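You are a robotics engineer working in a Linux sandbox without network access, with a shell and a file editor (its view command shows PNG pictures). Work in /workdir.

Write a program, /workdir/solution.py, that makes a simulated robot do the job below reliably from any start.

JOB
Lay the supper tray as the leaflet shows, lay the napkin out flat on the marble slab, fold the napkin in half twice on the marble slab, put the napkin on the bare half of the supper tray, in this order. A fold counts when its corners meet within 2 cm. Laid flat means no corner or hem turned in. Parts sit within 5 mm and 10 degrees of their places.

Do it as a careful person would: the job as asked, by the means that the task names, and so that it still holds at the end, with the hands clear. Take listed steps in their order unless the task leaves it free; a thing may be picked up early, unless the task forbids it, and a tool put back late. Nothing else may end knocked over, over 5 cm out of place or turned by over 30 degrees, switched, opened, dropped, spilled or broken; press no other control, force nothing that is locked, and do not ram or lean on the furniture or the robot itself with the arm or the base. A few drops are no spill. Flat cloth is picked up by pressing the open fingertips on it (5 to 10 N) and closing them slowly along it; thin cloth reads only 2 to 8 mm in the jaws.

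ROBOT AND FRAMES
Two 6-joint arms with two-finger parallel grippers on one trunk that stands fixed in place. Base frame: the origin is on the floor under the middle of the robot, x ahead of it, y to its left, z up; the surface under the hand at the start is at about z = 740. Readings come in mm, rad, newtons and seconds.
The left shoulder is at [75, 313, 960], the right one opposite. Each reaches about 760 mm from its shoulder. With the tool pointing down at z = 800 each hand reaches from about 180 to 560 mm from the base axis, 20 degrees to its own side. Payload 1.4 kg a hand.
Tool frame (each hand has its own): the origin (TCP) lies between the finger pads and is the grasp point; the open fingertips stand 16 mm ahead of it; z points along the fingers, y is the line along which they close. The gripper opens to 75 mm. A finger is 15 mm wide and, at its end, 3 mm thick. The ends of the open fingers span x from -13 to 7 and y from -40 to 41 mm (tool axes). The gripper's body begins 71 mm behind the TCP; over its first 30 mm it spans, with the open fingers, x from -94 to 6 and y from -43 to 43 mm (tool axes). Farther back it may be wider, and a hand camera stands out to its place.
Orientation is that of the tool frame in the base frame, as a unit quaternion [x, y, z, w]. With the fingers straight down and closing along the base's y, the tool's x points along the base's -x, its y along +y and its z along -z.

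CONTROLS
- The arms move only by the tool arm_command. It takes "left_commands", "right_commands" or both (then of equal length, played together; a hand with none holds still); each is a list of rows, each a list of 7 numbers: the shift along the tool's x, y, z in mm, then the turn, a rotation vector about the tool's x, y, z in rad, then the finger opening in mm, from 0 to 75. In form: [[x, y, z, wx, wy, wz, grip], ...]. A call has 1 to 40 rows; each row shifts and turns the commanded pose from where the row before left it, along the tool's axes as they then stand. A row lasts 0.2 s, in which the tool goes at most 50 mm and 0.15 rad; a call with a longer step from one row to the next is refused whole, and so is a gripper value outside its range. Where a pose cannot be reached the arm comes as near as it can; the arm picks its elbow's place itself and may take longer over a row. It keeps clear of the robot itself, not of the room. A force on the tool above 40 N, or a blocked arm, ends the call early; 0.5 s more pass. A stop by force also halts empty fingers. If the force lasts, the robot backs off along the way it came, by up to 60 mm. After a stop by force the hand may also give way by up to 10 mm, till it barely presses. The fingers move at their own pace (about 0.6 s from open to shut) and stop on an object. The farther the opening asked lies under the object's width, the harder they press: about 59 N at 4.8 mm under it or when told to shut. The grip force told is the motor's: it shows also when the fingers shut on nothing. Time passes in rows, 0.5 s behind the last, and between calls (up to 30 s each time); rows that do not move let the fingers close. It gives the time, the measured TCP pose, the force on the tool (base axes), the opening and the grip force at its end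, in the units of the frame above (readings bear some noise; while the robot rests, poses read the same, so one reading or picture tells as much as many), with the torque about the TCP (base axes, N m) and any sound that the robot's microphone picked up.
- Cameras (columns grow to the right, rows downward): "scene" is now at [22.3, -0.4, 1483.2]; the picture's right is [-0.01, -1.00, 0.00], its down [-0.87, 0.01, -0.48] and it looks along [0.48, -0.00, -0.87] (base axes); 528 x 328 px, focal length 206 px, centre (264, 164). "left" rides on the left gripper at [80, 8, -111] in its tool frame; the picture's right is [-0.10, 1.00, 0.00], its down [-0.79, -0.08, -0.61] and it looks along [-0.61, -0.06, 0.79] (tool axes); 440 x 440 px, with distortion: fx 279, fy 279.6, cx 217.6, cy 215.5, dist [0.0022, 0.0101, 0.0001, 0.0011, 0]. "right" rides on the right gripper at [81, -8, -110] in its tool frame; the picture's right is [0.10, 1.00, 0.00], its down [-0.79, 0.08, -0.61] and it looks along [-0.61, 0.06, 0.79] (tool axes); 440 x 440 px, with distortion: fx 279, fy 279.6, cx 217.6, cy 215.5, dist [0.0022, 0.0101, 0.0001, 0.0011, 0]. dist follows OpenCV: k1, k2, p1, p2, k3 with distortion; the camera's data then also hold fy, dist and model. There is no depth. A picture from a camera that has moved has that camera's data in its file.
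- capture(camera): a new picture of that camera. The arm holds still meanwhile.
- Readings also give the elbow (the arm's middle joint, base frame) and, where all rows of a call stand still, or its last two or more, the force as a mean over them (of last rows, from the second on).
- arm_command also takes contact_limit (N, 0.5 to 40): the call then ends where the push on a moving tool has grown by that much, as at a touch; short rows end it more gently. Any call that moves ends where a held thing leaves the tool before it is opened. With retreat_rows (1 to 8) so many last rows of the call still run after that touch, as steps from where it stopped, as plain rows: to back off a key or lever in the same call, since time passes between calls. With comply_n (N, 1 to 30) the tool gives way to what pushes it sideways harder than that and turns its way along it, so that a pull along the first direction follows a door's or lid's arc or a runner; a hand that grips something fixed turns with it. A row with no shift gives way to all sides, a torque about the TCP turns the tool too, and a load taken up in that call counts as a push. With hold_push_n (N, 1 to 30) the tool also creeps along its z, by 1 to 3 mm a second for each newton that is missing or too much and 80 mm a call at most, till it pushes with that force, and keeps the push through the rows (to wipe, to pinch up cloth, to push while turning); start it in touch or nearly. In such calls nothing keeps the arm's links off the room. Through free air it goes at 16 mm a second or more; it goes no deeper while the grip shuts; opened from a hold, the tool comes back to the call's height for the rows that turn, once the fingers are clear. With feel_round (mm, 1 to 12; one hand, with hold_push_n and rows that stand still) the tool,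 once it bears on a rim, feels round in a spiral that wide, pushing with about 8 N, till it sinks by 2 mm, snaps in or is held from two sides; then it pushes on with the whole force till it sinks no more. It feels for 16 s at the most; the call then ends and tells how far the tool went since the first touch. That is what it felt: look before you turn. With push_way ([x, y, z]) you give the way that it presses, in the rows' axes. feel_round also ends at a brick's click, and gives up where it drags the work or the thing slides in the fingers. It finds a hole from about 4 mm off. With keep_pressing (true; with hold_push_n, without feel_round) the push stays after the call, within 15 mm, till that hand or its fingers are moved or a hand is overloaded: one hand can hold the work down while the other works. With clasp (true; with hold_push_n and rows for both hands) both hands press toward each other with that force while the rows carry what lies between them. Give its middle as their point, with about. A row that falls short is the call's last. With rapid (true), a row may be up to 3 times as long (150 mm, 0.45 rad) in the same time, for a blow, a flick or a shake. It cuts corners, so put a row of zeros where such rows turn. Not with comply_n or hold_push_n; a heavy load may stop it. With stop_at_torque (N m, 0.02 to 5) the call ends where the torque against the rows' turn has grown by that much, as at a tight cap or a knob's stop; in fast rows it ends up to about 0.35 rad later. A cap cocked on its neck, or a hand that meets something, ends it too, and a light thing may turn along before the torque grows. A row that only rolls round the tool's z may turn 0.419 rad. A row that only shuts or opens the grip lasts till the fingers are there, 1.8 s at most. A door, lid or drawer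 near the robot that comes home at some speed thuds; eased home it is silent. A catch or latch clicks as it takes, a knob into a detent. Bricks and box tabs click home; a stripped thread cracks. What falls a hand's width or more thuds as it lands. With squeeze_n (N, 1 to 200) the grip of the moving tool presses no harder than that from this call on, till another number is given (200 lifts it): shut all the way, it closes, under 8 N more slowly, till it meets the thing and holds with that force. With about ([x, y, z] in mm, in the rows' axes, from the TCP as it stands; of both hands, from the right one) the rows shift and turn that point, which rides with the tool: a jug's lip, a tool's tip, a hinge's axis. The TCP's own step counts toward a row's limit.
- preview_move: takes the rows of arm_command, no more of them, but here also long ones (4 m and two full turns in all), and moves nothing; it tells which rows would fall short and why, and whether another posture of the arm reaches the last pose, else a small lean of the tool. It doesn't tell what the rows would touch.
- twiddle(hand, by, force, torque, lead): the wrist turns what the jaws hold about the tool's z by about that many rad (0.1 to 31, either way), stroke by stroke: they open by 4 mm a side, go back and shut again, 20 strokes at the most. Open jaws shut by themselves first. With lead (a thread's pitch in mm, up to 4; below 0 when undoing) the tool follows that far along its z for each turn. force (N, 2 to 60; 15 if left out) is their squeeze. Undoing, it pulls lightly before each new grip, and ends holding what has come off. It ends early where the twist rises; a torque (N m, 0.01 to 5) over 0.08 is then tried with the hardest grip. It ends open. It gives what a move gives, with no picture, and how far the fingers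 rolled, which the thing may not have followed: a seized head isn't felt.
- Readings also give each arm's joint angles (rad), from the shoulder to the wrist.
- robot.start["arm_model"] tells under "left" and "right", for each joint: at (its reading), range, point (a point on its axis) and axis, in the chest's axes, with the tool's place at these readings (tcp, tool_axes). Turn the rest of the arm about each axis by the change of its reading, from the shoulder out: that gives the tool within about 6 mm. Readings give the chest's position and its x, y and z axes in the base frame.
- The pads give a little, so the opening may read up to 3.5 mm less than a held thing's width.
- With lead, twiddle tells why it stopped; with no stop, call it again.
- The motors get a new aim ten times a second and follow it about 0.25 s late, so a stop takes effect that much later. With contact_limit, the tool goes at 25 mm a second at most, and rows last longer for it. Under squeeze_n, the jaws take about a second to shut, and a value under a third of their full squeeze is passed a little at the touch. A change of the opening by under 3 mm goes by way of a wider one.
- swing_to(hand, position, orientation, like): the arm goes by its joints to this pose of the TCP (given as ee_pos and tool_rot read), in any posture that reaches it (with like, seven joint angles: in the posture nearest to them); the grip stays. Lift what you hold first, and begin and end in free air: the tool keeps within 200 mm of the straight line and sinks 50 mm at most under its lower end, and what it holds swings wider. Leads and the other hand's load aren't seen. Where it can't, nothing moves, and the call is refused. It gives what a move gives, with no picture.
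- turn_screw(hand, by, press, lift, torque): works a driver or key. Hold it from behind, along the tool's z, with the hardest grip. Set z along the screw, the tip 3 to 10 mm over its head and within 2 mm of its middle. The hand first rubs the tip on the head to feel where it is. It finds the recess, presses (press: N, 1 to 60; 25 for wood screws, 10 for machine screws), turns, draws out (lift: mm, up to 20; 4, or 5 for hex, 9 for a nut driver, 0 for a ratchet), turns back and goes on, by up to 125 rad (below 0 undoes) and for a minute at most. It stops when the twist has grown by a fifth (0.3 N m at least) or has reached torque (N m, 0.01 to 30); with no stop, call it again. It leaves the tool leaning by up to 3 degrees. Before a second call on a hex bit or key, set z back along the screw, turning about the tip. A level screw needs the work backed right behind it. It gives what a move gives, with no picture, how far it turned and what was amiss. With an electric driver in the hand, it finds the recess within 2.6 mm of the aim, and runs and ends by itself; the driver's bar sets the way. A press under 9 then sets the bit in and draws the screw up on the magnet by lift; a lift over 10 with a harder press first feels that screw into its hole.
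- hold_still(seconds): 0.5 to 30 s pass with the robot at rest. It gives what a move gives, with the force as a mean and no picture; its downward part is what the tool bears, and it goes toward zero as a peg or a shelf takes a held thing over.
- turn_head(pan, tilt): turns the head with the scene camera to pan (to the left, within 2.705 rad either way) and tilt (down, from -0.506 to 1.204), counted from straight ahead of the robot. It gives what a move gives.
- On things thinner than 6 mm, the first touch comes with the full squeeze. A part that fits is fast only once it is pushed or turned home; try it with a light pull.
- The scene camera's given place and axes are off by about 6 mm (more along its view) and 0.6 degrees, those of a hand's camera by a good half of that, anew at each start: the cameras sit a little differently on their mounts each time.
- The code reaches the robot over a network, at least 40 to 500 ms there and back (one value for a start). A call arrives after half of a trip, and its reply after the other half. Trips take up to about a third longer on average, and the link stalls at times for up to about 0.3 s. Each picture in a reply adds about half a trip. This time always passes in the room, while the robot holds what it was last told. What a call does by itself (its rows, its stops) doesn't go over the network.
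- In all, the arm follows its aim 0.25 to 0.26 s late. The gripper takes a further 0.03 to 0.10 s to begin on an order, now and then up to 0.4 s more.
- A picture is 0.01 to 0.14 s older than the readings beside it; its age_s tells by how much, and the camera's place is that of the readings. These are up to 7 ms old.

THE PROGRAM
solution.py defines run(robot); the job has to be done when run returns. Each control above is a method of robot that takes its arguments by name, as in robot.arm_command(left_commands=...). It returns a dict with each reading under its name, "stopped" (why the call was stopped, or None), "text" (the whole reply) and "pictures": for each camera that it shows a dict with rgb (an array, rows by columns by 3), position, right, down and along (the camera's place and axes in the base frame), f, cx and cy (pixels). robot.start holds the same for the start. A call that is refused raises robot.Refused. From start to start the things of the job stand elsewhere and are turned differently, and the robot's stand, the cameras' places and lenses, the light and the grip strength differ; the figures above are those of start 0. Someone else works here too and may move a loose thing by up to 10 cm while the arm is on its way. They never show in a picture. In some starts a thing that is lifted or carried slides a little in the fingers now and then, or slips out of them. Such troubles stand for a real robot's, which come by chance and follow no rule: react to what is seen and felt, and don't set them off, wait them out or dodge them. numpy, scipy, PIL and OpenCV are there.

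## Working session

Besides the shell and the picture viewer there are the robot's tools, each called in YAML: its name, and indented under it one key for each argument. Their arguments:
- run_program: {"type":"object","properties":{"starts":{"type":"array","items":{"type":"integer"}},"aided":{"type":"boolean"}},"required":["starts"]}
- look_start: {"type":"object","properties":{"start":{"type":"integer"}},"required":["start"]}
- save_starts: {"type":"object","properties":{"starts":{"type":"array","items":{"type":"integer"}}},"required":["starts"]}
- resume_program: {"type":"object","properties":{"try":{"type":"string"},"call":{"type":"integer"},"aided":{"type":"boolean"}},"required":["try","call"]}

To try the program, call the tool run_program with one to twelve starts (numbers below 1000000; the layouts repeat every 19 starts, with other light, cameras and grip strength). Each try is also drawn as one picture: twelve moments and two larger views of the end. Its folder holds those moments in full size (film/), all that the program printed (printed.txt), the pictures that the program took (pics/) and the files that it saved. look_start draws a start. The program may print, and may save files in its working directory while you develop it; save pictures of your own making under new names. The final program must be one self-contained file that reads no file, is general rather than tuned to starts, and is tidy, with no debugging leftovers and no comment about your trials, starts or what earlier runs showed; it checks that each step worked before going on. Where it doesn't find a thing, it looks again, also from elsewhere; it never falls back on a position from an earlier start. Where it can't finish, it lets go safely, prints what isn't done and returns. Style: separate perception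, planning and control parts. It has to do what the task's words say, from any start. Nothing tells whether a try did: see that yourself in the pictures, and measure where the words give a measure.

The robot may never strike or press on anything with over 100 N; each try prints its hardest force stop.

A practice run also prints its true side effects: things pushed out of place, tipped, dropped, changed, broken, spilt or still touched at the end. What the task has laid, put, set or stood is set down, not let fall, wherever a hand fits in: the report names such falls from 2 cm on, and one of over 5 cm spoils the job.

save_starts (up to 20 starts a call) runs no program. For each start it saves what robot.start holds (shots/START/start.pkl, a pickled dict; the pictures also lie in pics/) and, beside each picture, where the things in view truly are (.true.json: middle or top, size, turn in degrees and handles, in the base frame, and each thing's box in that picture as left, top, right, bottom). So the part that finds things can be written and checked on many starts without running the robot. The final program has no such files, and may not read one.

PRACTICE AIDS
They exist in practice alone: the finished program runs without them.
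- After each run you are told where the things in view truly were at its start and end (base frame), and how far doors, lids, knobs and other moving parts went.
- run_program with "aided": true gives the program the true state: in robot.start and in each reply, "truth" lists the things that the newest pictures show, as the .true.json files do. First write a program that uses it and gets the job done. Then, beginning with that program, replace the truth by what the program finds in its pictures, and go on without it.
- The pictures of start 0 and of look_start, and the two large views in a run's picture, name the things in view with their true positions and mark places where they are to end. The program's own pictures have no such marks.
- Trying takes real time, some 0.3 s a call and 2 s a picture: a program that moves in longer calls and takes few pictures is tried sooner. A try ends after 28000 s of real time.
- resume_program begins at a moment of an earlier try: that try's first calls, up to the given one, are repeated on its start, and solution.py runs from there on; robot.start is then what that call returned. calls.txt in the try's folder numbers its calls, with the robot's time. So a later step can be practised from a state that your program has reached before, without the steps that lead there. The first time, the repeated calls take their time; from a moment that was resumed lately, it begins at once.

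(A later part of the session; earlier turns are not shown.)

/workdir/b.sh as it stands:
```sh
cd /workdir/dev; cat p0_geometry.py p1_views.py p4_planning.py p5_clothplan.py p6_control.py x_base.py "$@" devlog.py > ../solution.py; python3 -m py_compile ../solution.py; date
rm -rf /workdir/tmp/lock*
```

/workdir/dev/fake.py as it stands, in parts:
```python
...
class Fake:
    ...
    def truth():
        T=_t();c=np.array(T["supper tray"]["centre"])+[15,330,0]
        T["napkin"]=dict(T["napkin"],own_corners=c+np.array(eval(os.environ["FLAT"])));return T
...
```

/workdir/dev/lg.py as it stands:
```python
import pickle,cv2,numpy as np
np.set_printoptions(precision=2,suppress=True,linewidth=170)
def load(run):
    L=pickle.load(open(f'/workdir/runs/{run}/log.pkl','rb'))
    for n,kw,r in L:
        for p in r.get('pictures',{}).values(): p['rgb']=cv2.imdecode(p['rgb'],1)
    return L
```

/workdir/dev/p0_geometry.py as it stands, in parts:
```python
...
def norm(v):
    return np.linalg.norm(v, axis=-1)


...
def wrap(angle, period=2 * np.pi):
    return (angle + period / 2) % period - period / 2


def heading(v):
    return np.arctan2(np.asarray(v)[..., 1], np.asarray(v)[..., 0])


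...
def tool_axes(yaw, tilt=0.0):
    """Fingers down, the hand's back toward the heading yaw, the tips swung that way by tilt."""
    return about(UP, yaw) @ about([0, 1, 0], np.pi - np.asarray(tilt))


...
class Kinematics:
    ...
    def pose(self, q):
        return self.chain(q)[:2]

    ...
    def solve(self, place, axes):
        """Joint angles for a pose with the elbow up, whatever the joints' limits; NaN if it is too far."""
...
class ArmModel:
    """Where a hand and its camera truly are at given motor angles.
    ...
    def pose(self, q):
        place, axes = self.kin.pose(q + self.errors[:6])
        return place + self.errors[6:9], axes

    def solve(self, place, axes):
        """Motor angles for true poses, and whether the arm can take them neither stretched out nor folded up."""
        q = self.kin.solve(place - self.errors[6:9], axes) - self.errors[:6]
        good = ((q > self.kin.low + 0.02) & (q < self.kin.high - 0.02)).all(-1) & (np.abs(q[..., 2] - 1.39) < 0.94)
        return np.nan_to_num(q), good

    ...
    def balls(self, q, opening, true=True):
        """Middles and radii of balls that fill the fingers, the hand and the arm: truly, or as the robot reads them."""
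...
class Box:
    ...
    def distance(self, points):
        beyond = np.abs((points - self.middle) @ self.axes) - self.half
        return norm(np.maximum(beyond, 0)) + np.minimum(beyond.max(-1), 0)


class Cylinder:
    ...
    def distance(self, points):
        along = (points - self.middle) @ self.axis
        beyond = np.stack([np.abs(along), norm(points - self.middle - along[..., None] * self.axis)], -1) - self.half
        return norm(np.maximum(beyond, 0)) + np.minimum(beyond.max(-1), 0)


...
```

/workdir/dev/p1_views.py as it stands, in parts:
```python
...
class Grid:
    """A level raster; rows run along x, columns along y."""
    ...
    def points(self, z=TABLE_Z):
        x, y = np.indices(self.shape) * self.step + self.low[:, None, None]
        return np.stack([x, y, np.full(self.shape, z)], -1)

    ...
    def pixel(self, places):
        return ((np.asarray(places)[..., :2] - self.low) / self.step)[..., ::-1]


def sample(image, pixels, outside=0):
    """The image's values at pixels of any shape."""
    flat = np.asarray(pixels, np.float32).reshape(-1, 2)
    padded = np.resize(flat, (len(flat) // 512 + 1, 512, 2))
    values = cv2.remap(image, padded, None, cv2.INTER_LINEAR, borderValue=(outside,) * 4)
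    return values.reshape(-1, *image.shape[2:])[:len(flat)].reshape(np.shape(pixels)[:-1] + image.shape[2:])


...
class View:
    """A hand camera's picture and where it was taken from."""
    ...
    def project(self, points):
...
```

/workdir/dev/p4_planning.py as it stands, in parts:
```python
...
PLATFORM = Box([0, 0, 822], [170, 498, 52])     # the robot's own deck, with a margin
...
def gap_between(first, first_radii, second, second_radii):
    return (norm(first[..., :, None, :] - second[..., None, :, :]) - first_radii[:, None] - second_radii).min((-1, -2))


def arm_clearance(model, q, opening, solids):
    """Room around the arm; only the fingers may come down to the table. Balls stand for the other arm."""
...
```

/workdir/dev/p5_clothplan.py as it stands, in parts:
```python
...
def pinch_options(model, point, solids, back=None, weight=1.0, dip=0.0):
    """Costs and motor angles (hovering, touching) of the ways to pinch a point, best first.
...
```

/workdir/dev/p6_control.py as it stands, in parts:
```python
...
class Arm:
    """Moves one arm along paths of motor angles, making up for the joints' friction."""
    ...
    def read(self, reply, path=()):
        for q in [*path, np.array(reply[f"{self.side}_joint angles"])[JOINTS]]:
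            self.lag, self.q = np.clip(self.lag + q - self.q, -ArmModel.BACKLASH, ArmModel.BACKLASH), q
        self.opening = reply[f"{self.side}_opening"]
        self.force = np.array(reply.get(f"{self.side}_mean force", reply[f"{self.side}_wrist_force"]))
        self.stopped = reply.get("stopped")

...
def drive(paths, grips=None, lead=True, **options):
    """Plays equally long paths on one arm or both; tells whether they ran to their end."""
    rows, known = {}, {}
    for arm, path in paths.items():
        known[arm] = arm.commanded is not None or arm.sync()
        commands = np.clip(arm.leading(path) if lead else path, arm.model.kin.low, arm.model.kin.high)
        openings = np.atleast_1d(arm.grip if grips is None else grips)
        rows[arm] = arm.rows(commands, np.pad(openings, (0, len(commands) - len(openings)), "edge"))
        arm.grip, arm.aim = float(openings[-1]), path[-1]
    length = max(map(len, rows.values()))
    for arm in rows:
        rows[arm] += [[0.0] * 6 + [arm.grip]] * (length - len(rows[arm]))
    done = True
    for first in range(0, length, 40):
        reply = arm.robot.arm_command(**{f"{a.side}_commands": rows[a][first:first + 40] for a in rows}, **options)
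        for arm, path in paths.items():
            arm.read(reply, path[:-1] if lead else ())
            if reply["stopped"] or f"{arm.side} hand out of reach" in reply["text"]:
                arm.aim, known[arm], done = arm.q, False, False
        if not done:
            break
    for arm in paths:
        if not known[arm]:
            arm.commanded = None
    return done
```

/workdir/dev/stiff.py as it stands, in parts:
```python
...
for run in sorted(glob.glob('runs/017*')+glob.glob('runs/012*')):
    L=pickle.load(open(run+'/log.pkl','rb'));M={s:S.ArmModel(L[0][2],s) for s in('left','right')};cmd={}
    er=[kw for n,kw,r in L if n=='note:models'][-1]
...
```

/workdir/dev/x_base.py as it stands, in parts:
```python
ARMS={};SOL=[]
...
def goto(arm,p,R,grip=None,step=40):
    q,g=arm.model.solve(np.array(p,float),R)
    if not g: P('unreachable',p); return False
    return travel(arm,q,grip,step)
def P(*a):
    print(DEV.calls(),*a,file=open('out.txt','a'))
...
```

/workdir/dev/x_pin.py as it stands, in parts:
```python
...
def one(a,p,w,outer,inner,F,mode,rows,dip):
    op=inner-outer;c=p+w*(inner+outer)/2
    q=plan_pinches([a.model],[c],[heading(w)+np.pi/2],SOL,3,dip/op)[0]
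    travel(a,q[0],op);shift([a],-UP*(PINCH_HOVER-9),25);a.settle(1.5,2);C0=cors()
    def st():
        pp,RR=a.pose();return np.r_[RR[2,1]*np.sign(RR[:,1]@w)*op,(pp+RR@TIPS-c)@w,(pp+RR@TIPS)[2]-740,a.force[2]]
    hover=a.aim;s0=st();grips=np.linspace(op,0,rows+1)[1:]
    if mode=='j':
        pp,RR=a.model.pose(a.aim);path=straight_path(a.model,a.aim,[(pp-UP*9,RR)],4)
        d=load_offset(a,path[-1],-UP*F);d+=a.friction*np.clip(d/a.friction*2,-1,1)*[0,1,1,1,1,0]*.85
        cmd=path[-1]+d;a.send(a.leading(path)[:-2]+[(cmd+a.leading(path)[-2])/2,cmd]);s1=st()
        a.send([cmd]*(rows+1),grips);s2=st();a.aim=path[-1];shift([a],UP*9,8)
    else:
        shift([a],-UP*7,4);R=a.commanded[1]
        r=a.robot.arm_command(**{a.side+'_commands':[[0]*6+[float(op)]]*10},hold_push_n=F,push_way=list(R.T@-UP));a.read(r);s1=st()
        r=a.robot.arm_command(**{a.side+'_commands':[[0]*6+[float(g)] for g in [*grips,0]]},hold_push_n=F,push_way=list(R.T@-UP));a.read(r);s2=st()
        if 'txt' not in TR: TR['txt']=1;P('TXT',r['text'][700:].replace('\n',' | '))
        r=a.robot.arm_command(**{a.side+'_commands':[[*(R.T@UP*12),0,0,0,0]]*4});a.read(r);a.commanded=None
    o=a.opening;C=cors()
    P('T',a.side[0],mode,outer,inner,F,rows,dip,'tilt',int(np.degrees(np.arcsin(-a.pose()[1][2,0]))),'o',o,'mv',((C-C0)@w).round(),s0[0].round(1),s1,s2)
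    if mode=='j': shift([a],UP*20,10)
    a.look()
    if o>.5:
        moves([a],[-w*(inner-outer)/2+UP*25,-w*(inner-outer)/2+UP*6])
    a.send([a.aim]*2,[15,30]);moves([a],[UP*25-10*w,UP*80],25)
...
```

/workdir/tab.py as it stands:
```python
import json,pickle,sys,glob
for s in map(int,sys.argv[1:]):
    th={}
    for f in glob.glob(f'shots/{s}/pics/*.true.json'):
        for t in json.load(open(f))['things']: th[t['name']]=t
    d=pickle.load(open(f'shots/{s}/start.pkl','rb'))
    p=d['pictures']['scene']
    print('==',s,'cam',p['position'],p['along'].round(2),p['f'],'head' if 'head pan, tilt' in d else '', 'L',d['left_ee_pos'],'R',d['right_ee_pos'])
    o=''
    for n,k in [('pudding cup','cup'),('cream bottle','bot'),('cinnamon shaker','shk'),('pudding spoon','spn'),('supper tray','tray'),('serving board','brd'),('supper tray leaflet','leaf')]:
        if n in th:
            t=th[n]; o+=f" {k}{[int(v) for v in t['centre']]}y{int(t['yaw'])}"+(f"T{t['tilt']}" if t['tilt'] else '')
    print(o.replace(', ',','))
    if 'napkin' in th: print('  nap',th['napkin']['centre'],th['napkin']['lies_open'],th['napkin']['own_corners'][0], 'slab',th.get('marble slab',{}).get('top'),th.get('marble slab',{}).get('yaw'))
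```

View /workdir/tmp/a.png

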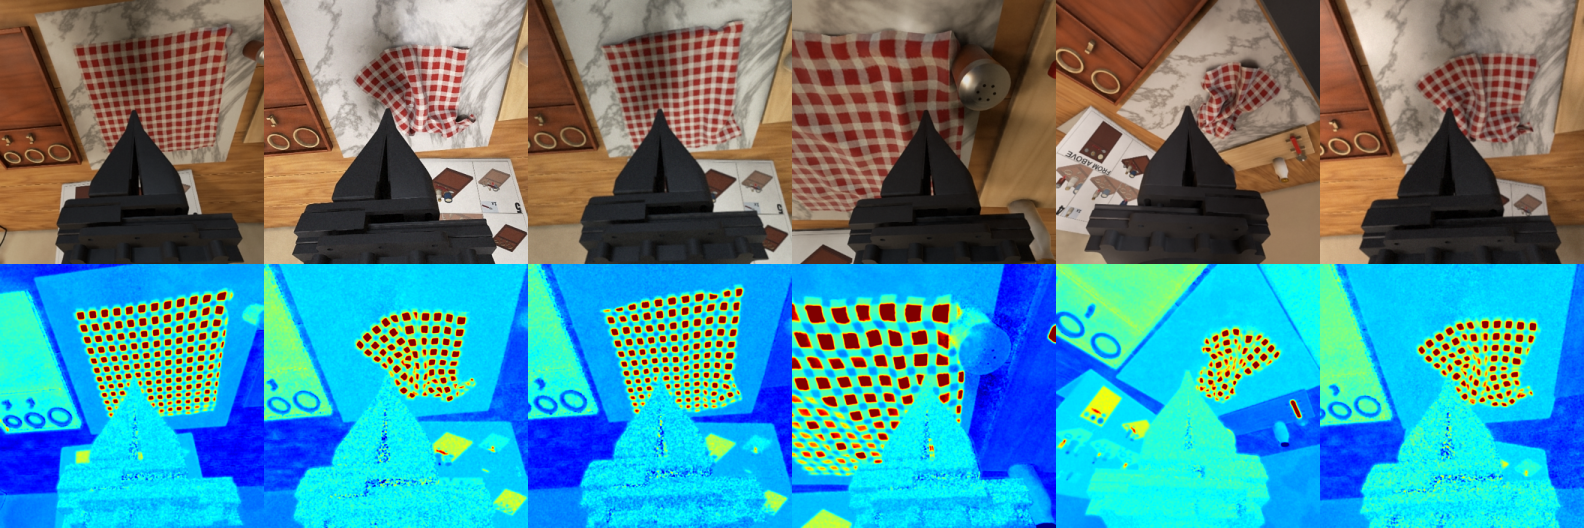

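```bash
cd /workdir; cat > dev/vw.py <<'E'
# offline: calibrated Views of a run
import sys,pickle,importlib,types;sys.path.insert(0,'/workdir/dev')
from lg import *
import glob,os
S=types.ModuleType('S')
exec(compile(''.join(open(f).read() for f in sorted(glob.glob('/workdir/dev/p[0-9]*.py'))),'S','exec'),S.__dict__)
def views(run,base=None):
    L=load(run);B=load(base) if base else L
    M={s:S.ArmModel(B[0][2],s) for s in('left','right')};er=[kw for n,kw,r in B if n=='note:models'][-1]
    for s in M: M[s].errors=er[s]['errors']
    V={};i=-1;T={}
    for n,kw,r in L:
        if n.startswith('note'): continue
        i+=1;T={**T,**{t['name']:t for t in r.get('truth') or []}}
        if n=='capture' and kw['camera']!='scene':
            s=kw['camera'];v=V[i]=S.View(r['pictures'][s],M[s],np.array(last[s+'_joint angles'])[S.JOINTS],last[s+'_opening']);v.truth=T
        elif 'left_joint angles' in r: last=r
    return V
def top(im): return np.ascontiguousarray(im[::-1,::-1])
def save(ims,cols,name='a'):
    ims=[np.dstack([i]*3) if i.ndim==2 else i for i in ims];h=max(i.shape[0] for i in ims);w=max(i.shape[1] for i in ims)
    ims=[np.pad(i,((0,h-i.shape[0]),(0,w-i.shape[1]),(0,0))) for i in ims]
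    while len(ims)%cols: ims.append(ims[0]*0)
    cv2.imwrite(f'/workdir/tmp/{name}.png',np.uint8(np.vstack([np.hstack(ims[i:i+cols]) for i in range(0,len(ims),cols)]))[...,::-1])
E
cat > tmp/t.py <<'E'
import sys;sys.path.insert(0,'/workdir/dev')
from vw import *
out=[]
for run,base,ids in (('017_start17',None,[77]),('020_start17','017_start17',[-1])):
    V=views(run,base)
    for i in ids:
        v=V[i] if i>0 else V[max(V)];C=np.array(v.truth['napkin']['own_corners']);c=C.mean(0);g=S.Grid(c-170,c+170,.5)
        im=S.sample(v.rgb,v.project(g.points(742)));im=np.uint8(np.clip(im*1.4,0,255))
        for p in C: cv2.circle(im,tuple(np.int32(g.pixel(p))),2,(0,255,0),-1)
        out.append(top(im));print(S.norm(C-np.roll(C,1,0)))
save(out,2)
E
python3 tmp/t.py
```

```text
[282.57 289.25 295.31 284.03]
[272.48 291.05 275.15 284.01]
```

View /workdir/tmp/a.png

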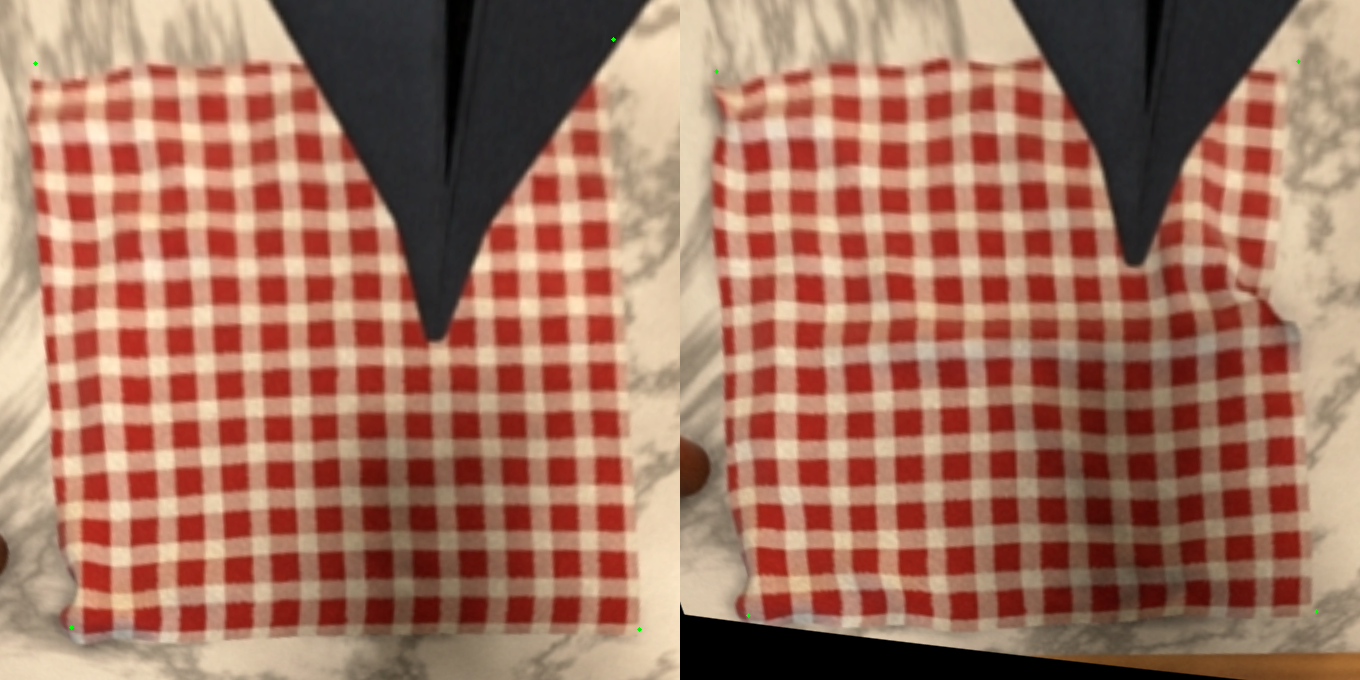

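```bash
cd /workdir; python3 tab.py $(seq 0 18) | cut -c1-220
```

```text
== 0 cam [ 2.2300e+01 -4.0000e-01  1.4832e+03] [ 0.48 -0.   -0.87] 206.3 head L [239.2, 494.5, 984.6] R [322.7, -86.9, 956.2]
 cup[442,354,767]y-177 bot[333,588,780]y135 shk[347,428,779]y28 spn[240,473,765]y-90 tray[350,-150,752]y-90 brd[335,470,750]y-90 leaf[678,159,873]y-100
  nap [332.0, 163.0, 758.0] 0.32 [353.0, 241.0, 741.0] slab [365.0, 180.0, 740.0] -90.0
== 1 cam [  17.6  585.1 1811. ] [ 0.36 -0.42 -0.83] 296.5  L [286.2, 170.9, 994.4] R [310.0, -122.1, 955.2]
 cup[477,576,773]y139T17 bot[296,362,780]y69 shk[365,348,769]y-90 spn[300,492,765]y-93 tray[400,-150,752]y-90 brd[395,483,750]y-93
  nap [382.0, 163.0, 758.0] 0.32 [403.0, 241.0, 741.0] slab [415.0, 180.0, 740.0] -90.0
== 2 cam [ -65.2 -452.7 1708.7] [ 0.48  0.5  -0.72] 433.0  L [185.8, 623.4, 955.5] R [266.5, 34.8, 958.3]
 cup[500,589,767]y71T90 bot[296,707,790]y-2 shk[398,712,769]y-132 spn[220,666,765]y-108 tray[350,0,752]y-90 brd[309,633,750]y-108
  nap [332.0, 313.0, 758.0] 0.32 [353.0, 391.0, 741.0] slab [365.0, 330.0, 740.0] -90.0
== 3 cam [  74.3 -633.3 2084.3] [ 0.29  0.52 -0.8 ] 450.6  L [202.8, 618.7, 954.6] R [267.1, 23.7, 957.4]
 cup[571,608,767]y56 bot[408,746,759]y-171T90 shk[337,726,755]y12T89 spn[305,595,765]y-79 tray[400,0,752]y-90 brd[399,609,750]y-79
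  nap [382.0, 313.0, 758.0] 0.32 [403.0, 391.0, 741.0] slab [415.0, 330.0, 740.0] -90.0
== 4 cam [ -33.2  -69.6 1934. ] [ 0.4   0.16 -0.9 ] 432.1  L [214.2, 617.5, 956.0] R [272.7, -17.1, 955.4]
 cup[322,435,767]y55 bot[317,672,790]y147 shk[393,674,779]y-1 spn[250,596,765]y-82 tray[350,-50,752]y-90 brd[345,605,750]y-82
  nap [332.0, 263.0, 758.0] 0.32 [353.0, 341.0, 741.0] slab [365.0, 280.0, 740.0] -90.0
== 5 cam [ -467.3 -1187.   2001.2] [ 0.5   0.64 -0.59] 450.6  L [263.4, 583.8, 955.8] R [270.6, -42.7, 954.8]
 cup[428,424,767]y161 bot[320,587,790]y132 shk[353,385,769]y-53 spn[239,574,765]y-100 tray[350,-100,752]y-90 brd[331,554,750]y-100
  nap [332.0, 213.0, 758.0] 0.32 [353.0, 291.0, 741.0] slab None None
== 6 cam [  43.7 -944.1 1199.6] [ 0.4   0.86 -0.31] 450.6  L [300.7, 259.6, 988.7] R [272.4, -46.0, 975.0]
 cup[339,390,767]y-132 bot[415,464,790]y-134 shk[332,616,769]y-71 spn[245,539,765]y-106 tray[350,-100,752]y-90 brd[335,510,750]y-106 leaf[690,229,873]y-84
  nap [332.0, 213.0, 758.0] 0.32 [353.0, 291.0, 741.0] slab [365.0, 230.0, 740.0] -90.0
== 7 cam [-307.8 -988.2 2239.8] [ 0.43  0.57 -0.7 ] 450.6  L [222.1, 610.0, 956.7] R [270.8, -21.8, 956.0]
 cup[439,498,777]y-133 bot[298,679,780]y-99 shk[463,596,779]y175 spn[234,567,765]y-92 tray[350,-50,752]y-90 brd[328,559,750]y-92
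  nap [332.0, 263.0, 758.0] 0.32 [353.0, 341.0, 741.0] slab [365.0, 280.0, 740.0] -90.0
== 8 cam [-582.9 -545.  1894.4] [ 0.65  0.38 -0.65] 450.6  L [313.9, 538.9, 956.5] R [356.9, -170.9, 955.2]
 cup[359,544,767]y29 shk[448,400,779]y-92 spn[258,385,765]y-85 tray[350,-200,752]y-90 brd[352,391,750]y-85
  nap [332.0, 113.0, 758.0] 0.32 [353.0, 191.0, 741.0] slab None None
== 9 cam [ 309.3 -913.6 1902.6] [ 0.14  0.68 -0.72] 408.0  L [203.5, 512.4, 1003.4] R [267.9, -30.6, 956.2]
 cup[438,676,767]y165 bot[680,415,759]y176T90 shk[485,430,755]y-3T89 spn[347,563,765]y-91 tray[450,-50,752]y-90 brd[442,558,750]y-91
  nap [432.0, 263.0, 758.0] 0.32 [453.0, 341.0, 741.0] slab [465.0, 280.0, 740.0] -90.0
== 10 cam [  17.5  -18.3 1964.4] [ 0.34  0.15 -0.93] 364.4  L [210.3, 516.4, 983.5] R [268.0, -61.5, 954.5]
 cup[523,489,767]y-138 bot[343,545,790]y62 shk[371,628,769]y-80 spn[264,494,765]y-99 tray[350,-100,752]y-90 brd[357,475,750]y-99
  nap [332.0, 213.0, 758.0] 0.32 [353.0, 291.0, 741.0] slab [365.0, 230.0, 740.0] -90.0
== 11 cam [  88.1  100.2 1954.5] [ 0.31 -0.07 -0.95] 431.7  L [302.3, 551.4, 956.8] R [314.9, -102.5, 955.8]
 cup[420,357,767]y3 bot[449,534,790]y-136 shk[380,345,755]y-173T89 spn[290,473,765]y-90 tray[400,-150,752]y-90 brd[385,470,750]y-90
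  nap [382.0, 163.0, 758.0] 0.32 [403.0, 241.0, 741.0] slab [415.0, 180.0, 740.0] -90.0
== 12 cam [  27.9  -41.  1917.9] [ 0.36  0.06 -0.93] 450.6  L [229.0, 507.2, 957.7] R [271.3, -55.3, 999.4]
 cup[424,445,777]y-162 bot[355,519,790]y118 shk[337,358,755]y-164T89 spn[220,461,765]y-75 tray[350,-100,752]y-90 brd[312,482,750]y-75
  nap [332.0, 213.0, 758.0] 0.32 [353.0, 291.0, 741.0] slab [365.0, 230.0, 740.0] -90.0
== 13 cam [ 111.8  712.3 1768.1] [ 0.21 -0.49 -0.85] 247.8  L [312.9, 243.6, 954.1] R [269.8, -41.8, 986.7]
 cup[396,541,777]y153 bot[331,447,790]y67 shk[176,541,769]y83 spn[244,503,765]y-87 tray[350,-100,752]y-90 brd[339,504,750]y-87 leaf[689,282,873]y-96
  nap [332.0, 213.0, 758.0] 0.32 [353.0, 291.0, 741.0] slab [365.0, 230.0, 740.0] -90.0
== 14 cam [-189.1 -615.4 2038.9] [ 0.45  0.46 -0.77] 450.6  L [184.5, 524.3, 988.3] R [273.2, -15.3, 986.0]
 cup[367,590,777]y-175 bot[495,648,759]y96T90 shk[503,511,769]y-60 spn[217,576,765]y-83 tray[350,-50,752]y-90 brd[311,584,750]y-83
  nap [332.0, 263.0, 758.0] 0.32 [353.0, 341.0, 741.0] slab [365.0, 280.0, 740.0] -90.0
== 15 cam [-128.  -750.7 2022.3] [ 0.4   0.52 -0.75] 450.6  L [256.9, 586.4, 955.7] R [266.6, -53.4, 979.1]
 cup[411,411,773]y-178T17 bot[351,653,759]y-8T90 shk[379,508,779]y56 spn[249,541,765]y-99 tray[350,-100,752]y-90 brd[342,522,750]y-99
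  nap [332.0, 213.0, 758.0] 0.32 [353.0, 291.0, 741.0] slab None None
== 16 cam [  257.8 -1564.2  1907.9] [ 0.07  0.82 -0.56] 450.6  L [241.8, 486.3, 997.9] R [259.5, -86.1, 1003.1]
 cup[194,518,767]y136 bot[409,434,790]y99 shk[399,339,769]y-159 spn[267,491,765]y-84 tray[400,-150,752]y-90 brd[362,498,750]y-84
  nap [382.0, 163.0, 758.0] 0.32 [403.0, 241.0, 741.0] slab [415.0, 180.0, 740.0] -90.0
== 17 cam [ -88.  -605.5 1705. ] [ 0.46  0.5  -0.73] 423.3  L [354.8, 233.8, 954.2] R [265.0, -57.3, 956.2]
 cup[427,599,767]y-156 bot[531,471,790]y18 shk[311,361,769]y-157 spn[311,491,765]y-91 tray[400,-150,752]y-90 brd[406,486,750]y-91 leaf[751,83,873]y-85
  nap [382.0, 163.0, 758.0] 0.32 [403.0, 241.0, 741.0] slab [415.0, 180.0, 740.0] -90.0
== 18 cam [ 471.1 -795.5 1555.3] [-0.04  0.72 -0.7 ] 284.1  L [215.1, 508.8, 1003.4] R [268.6, -24.2, 956.5]
 cup[270,391,767]y-120 bot[377,408,780]y-12 shk[397,623,779]y-169 spn[274,551,765]y-80 tray[350,-100,752]y-90 brd[368,565,750]y-80
  nap [332.0, 213.0, 758.0] 0.32 [353.0, 291.0, 741.0] slab [365.0, 230.0, 740.0] -90.0
```

```bash
cd /workdir; cat > tmp/t.py <<'E'
import sys;sys.path.insert(0,'/workdir/dev')
from vw import *
st=pickle.load(open('shots/10/start.pkl','rb'));L=S.ArmModel(st,'left');R=S.ArmModel(st,'right')
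print(np.degrees([L.kin.low,L.kin.high]).round())
for back in (90,0):
  print('back',back)
  for x in (230,245,260,275,290):
    row=[]
    for y in (228,278,328,378,428):
        c,q=S.pinch_options(L,np.array([x,y,740.]),[],np.radians(back),3)
        if len(c): A=L.pose(q[0,1])[1];row.append('%4d/%3d q2=%3d'%(np.degrees(S.wrap(S.heading(A[:,1])-np.pi/2)),np.degrees(np.arcsin(-A[2,0])),np.degrees(q[0,0,2])))
        else: row.append('-'*15)
    print(x,*row)
for x in (230,245,260,275):
  for z in (740,775,815):
    A=S.tool_axes(np.pi/2);q,g=L.solve(np.array([x,300,z])-A@S.TIPS,A);print(x,z,np.degrees(q).round(),g,S.arm_clearance(L,q,40,[]).round())
E
python3 tmp/t.py
```

```text
[[-143.  -83.    7.  -83.    7. -113.]
 [ 168.  113.  170.   83.  173.  113.]]
back 90
230  -74/-21 q2=128  -52/-21 q2=129   52/-20 q2=128   82/-20 q2=129   90/-13 q2=126
245  -82/-21 q2=127  -59/-21 q2=128   67/-20 q2=129   90/-20 q2=129   90/-13 q2=124
260  -89/-21 q2=128  -74/-21 q2=130   75/-20 q2=129   90/-20 q2=127   90/ -6 q2=126
275  -89/-14 q2=129  -82/-21 q2=130   82/-20 q2=129   90/-13 q2=128   90/ -6 q2=123
290  -89/-14 q2=126  -82/-21 q2=126   90/-20 q2=129   90/-13 q2=125   90/  0 q2=125
back 0
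230    0/-20 q2=121    0/-20 q2=123    0/-21 q2=123    0/-21 q2=121    0/-21 q2=117
245    0/-13 q2=123    0/-13 q2=126    0/-14 q2=125    0/-14 q2=123    0/-14 q2=119
260    0/-13 q2=120    0/-13 q2=122    0/-14 q2=122    0/-14 q2=119    0/-14 q2=115
275    0/ -6 q2=122    0/ -6 q2=124    0/ -7 q2=124    0/ -7 q2=122    0/ -7 q2=118
290    0/  0 q2=126    0/ -6 q2=121    0/ -7 q2=120    0/  0 q2=125    0/  0 q2=121
230 740 [-15.   9. 158.  13.  90.  75.] False 11.0
230 775 [-15.  -2. 155.  26.  90.  75.] False 11.0
230 815 [-15. -10. 150.  40.  90.  75.] False 17.0
245 740 [-14.  11. 154.  14.  90.  76.] False 26.0
245 775 [-14.   2. 152.  27.  90.  76.] False 26.0
245 815 [-14.  -7. 147.  40.  90.  76.] False 31.0
260 740 [-13.  14. 151.  15.  90.  77.] False 41.0
260 775 [-13.   5. 149.  27.  90.  77.] False 41.0
260 815 [-13.  -3. 144.  39.  90.  77.] False 45.0
275 740 [-12.  16. 147.  17.  90.  78.] False 56.0
275 775 [-12.   7. 145.  27.  90.  78.] False 56.0
275 815 [-12.  -0. 141.  39.  90.  78.] False 59.0
```

```bash
cd /workdir; cat > tmp/t.py <<'E'
import sys;sys.path.insert(0,'/workdir/dev')
from vw import *
mx=[]
for run in sorted(glob.glob('runs/00*')+glob.glob('runs/010*')):
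    if not os.path.exists(run+'/log.pkl'): continue
    L=pickle.load(open(run+'/log.pkl','rb'));M={s:S.ArmModel(L[0][2],s) for s in('left','right')};k=0
    for i,(n,kw,r) in enumerate(L):
        if n!='arm_command': continue
        for s in M:
            q=np.array(r[s+'_joint angles'])[S.JOINTS];mx.append(np.degrees(q[2]))
            if "robot's" in r.get('text','') and s+' hand out' in r['text'] and q[2]>1.9 and k<3:
                k+=1;m,rad=M[s].balls(q,r[s+'_opening']);h=slice(24,45)
                print(run[5:],i,s,np.degrees(q).round(),M[s].pose(q)[0].round(),S.gap_between(m[h],rad[h],m[-6:],rad[-6:]).round(),(S.PLATFORM.distance(m[:-2])-rad[:-2]).min().round(),r['text'][r['text'].find('(row'):][:90])
print(np.sort(mx)[-10:])
E
python3 tmp/t.py; ls runs/002_start1 runs/003_start0; head -c 1500 runs/003_start0/printed.txt
```

```text
runs/002_start1:
pics

runs/003_start0:
calls.txt
film
film.png
log.pkl
pics
printed.txt
solution.py
start 0.0 0.0 [239.2, 494.5, 984.6] [-0.007, 1.0, 0.004, -0.009] [1.0, -0.4, 0.4] None ['scene', 'right', 'left']
zero 0.7 1.0 [239.3, 494.4, 984.6] [-0.007, 1.0, 0.004, -0.009] [-0.3, -0.3, 0.4] None []
time_s: 1.0
left_ee_pos: [239.3, 494.4, 984.6]
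left_tool_rot: [-0.007, 1.0, 0.004, -0.009]
left_wrist_force: [-0.3, -0.3, 0.4]
left_mean force: [-0.09, 0.48, -0.18]
left_wrist_torque: [0.02, -0.03, -0.03]
left_opening: 75.0
left_grasp_force: 0.0
left_joint angles: [-0.707, 0.099, 0.0, 1.707, 1.344, 1.59, -0.693]
left_elbow: [94.9, 329.9, 1223.1]
right_ee_pos: [322.7, -86.9, 956.2]
right_tool_rot: [-0.01, 1.0, 0.002, 0.007]
right_wrist_force: [-0.3, 0.0, -0.4]
right_mean force: [-0.29, 0.04, -0.03]
right_wrist_torque: [0.01, -0.02, 0.0]
right_opening: 75.0
right_grasp_force: 0.0
right_joint angles: [0.611, 0.384, 0.0, 1.457, 1.288, 1.576, 0.592]
right_elbow: [157.0, -232.1, 1205.0]
left joints allow a turn about the tool's z of: [1.396, -2.967]
chest position: [0.1, -0.1, 959.9]
chest axes: [[1.0, 0.0, 0.0], [0.0, 1.0, 0.0], [0.0, 0.0, 1.0]]
head pan, tilt: [-0.005, 1.065]
zero 1.5 2.1 [239.3, 494.4, 984.6] [-0.007, 1.0, 0.004, -0.009] [0.4, 0.8, 0.0] None []
zero 3.7 3.1 [239.3, 494.4, 984.6] [-0.007, 1.0, 0.004, -0.009] [-0.3, -0.7, 0.5] None []
fwd80 4.8 4.7 [318.6, 499.3, 984.1] [0.0, 1.0, 0.01, 0.002] [-4.5, -1.6, -3.0] None []
zero 5.6 5.8 [317.4, 497.9, 984.7] [-0.004, 1.0, 0.009, -0.001] [-5.9, -1.8, -2.6] None []
zero 6.7 6.9 [317.5, 497.9, 984.7] [-0.004, 1.0, 0.009,Traceback (most recent call last):
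  File "/workdir/tmp/t.py", line 6, in <module>
    L=pickle.load(open(run+'/log.pkl','rb'));M={s:S.ArmModel(L[0][2],s) for s in('left','right')};k=0
                                                             ~~~~^^^
IndexError: tuple index out of range
```

```bash
cd /workdir; sed -i "s/if not os.path.exists(run+'\/log.pkl'): continue/if run<'runs\/004': continue/" tmp/t.py; python3 tmp/t.py
```

```text
[147.08 149.48 149.48 150.92 150.92 153.72 154.41 154.53 155.27 155.27]
```

```bash
cd /workdir; cat > dev/x_prev.py <<'E'
def run(robot):
    a=Arm(robot,'left');ARMS['left']=a
    for yaw,z,y in ((90,790,300),(90,850,330),(90,790,380),(-90,790,250),(60,800,300),(90,920,330)):
        A=tool_axes(np.radians(yaw));goto(a,[370,y,850],A)
        rows=[[*(A.T@[0,0,z-850.]),0,0,0,40]]+[[*(A.T@[-10.,0,0]),0,0,0,40]]*16
        P(yaw,z,y,[int(np.degrees(a.model.solve(np.array([x,y,z]),A)[0][2])) for x in range(360,200,-20)],robot.preview_move(left_commands=rows)['text'][:330])
E
sh b.sh x_prev.py
```

```text
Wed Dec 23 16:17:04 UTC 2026
```

run_program:
  starts: [10]

```text
start 10: the program ran to its end; ended at 21 s after 13 calls; force stops 0; side effects: none; picture: runs/022_start10/film.png
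truly, at the start (base frame, mm): pudding cup middle [523.0, 489.0, 767.0], turned -138.0 degrees; cream bottle middle [343.0, 545.0, 790.0], turned 62.0 degrees; cinnamon shaker middle [371.0, 628.0, 769.0], turned -80.0 degrees; pudding spoon middle [264.0, 494.0, 765.0], turned -99.0 degrees; napkin middle [332.0, 213.0, 758.0], its own corners [[353.0, 291.0, 741.0], [363.0, 166.0, 741.0], [297.0, 111.0, 741.0], [220.0, 259.0, 741.0]], 32% lying open; marble slab top [365.0, 230.0, 740.0], turned -90.0 degrees; bare half of the supper tray top [286.0, -100.0, 748.0], turned -90.0 degrees; supper tray middle [350.0, -100.0, 752.0], turned -90.0 degrees; serving board middle [357.0, 475.0, 750.0], turned -99.0 degrees
truly, at the end (base frame, mm): pudding cup middle [523.0, 489.0, 767.0], turned -138.0 degrees; cream bottle middle [343.0, 545.0, 790.0], turned 62.0 degrees; cinnamon shaker middle [371.0, 628.0, 769.0], turned -80.0 degrees; pudding spoon middle [264.0, 494.0, 765.0], turned -99.0 degrees; napkin middle [332.0, 213.0, 758.0], its own corners [[353.0, 291.0, 741.0], [363.0, 166.0, 741.0], [297.0, 111.0, 741.0], [220.0, 259.0, 741.0]], 32% lying open; marble slab top [365.0, 230.0, 740.0], turned -90.0 degrees; bare half of the supper tray top [286.0, -100.0, 748.0], turned -90.0 degrees; serving board middle [357.0, 475.0, 750.0], turned -99.0 degrees; supper tray middle [350.0, -100.0, 752.0], turned -90.0 degrees; supper tray leaflet middle [728.0, 152.0, 873.0], turned -103.0 degrees
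real time 13 cpu 1
```

```bash
cd /workdir; cat runs/022_start10/out.txt
```

```text
3 90 790 300 [124, 130, 134, 139, 144, 148, 153, 157] left hand would fall short: row 16, 17 (row 16: the arm would meet the robot's body; short by 8.0 mm and 0.0 rad; no clear posture reaches the last pose from here; it does with the tool turned by [-0.367, 0.367, 0.0] rad about the base axes)
5 90 850 330 [118, 122, 127, 131, 136, 140, 143, 147] every row is in reach
7 90 790 380 [119, 124, 128, 133, 137, 141, 145, 149] left hand would fall short: row 16, 17 (row 16: the arm would meet the robot's body; short by 8.0 mm and 0.0 rad; no clear posture reaches the last pose from here; it does with the tool turned by [-0.367, 0.367, 0.0] rad about the base axes)
9 -90 790 250 [121, 126, 131, 136, 140, 145, 149, 153] left hand would fall short: row 16, 17 (row 16: the arm would meet the robot's body; short by 9.0 mm and 0.0 rad; no clear posture reaches the last pose from here; it does with the tool turned by [0.0, 0.524, 0.0] rad about the base axes)
11 60 800 300 [118, 123, 129, 133, 138, 143, 147, 151] left hand would fall short: row 17 (row 17: the arm would meet the robot's body; short by 10.0 mm and 0.0 rad; no clear posture reaches the last pose from here; it does with the tool turned by [-0.07, 0.244, 0.0] rad about the base axes)
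13 90 920 330 [107, 112, 116, 121, 124, 128, 131, 134] every row is in reach
```

```bash
cd /workdir; cat > tmp/t.py <<'E'
import sys;sys.path.insert(0,'/workdir/dev')
from vw import *
for run in sorted(glob.glob('runs/00[4-9]*')+glob.glob('runs/01[0-6]*')):
    L=pickle.load(open(run+'/log.pkl','rb'));k=0
    for i,(n,kw,r) in enumerate(L):
        if n=='arm_command' and 'text' in r and max(r['left_joint angles'][3],r['right_joint angles'][3])>2.15 and (r['stopped'] or 'out of' in r['text']) and k<2:
            k+=1;print(run[5:],i,np.degrees(r['left_joint angles']).round(),r['left_ee_pos'],r['stopped'],r['text'][r['text'].find('hand out')-6:][:200])
E
python3 tmp/t.py
```

```text
012_start29 69 [  1.  26.   0. 124.  29.  89. -29.] [333.4, 314.8, 773.0] stopped in row 5 (left hand): the held thing left the tool; the commanded pose is now the measured one red one
012_start36 77 [ 16.  24.   0. 133.  32.  87. -24.] [251.9, 252.7, 767.1] None right hand out of reach, approached as far as the arm can: row 29 (row 29: the arm would meet the robot's body; short by 11.0 mm and 0.017 rad)
left joints allow a turn about the tool's z of: [1.745, 
```

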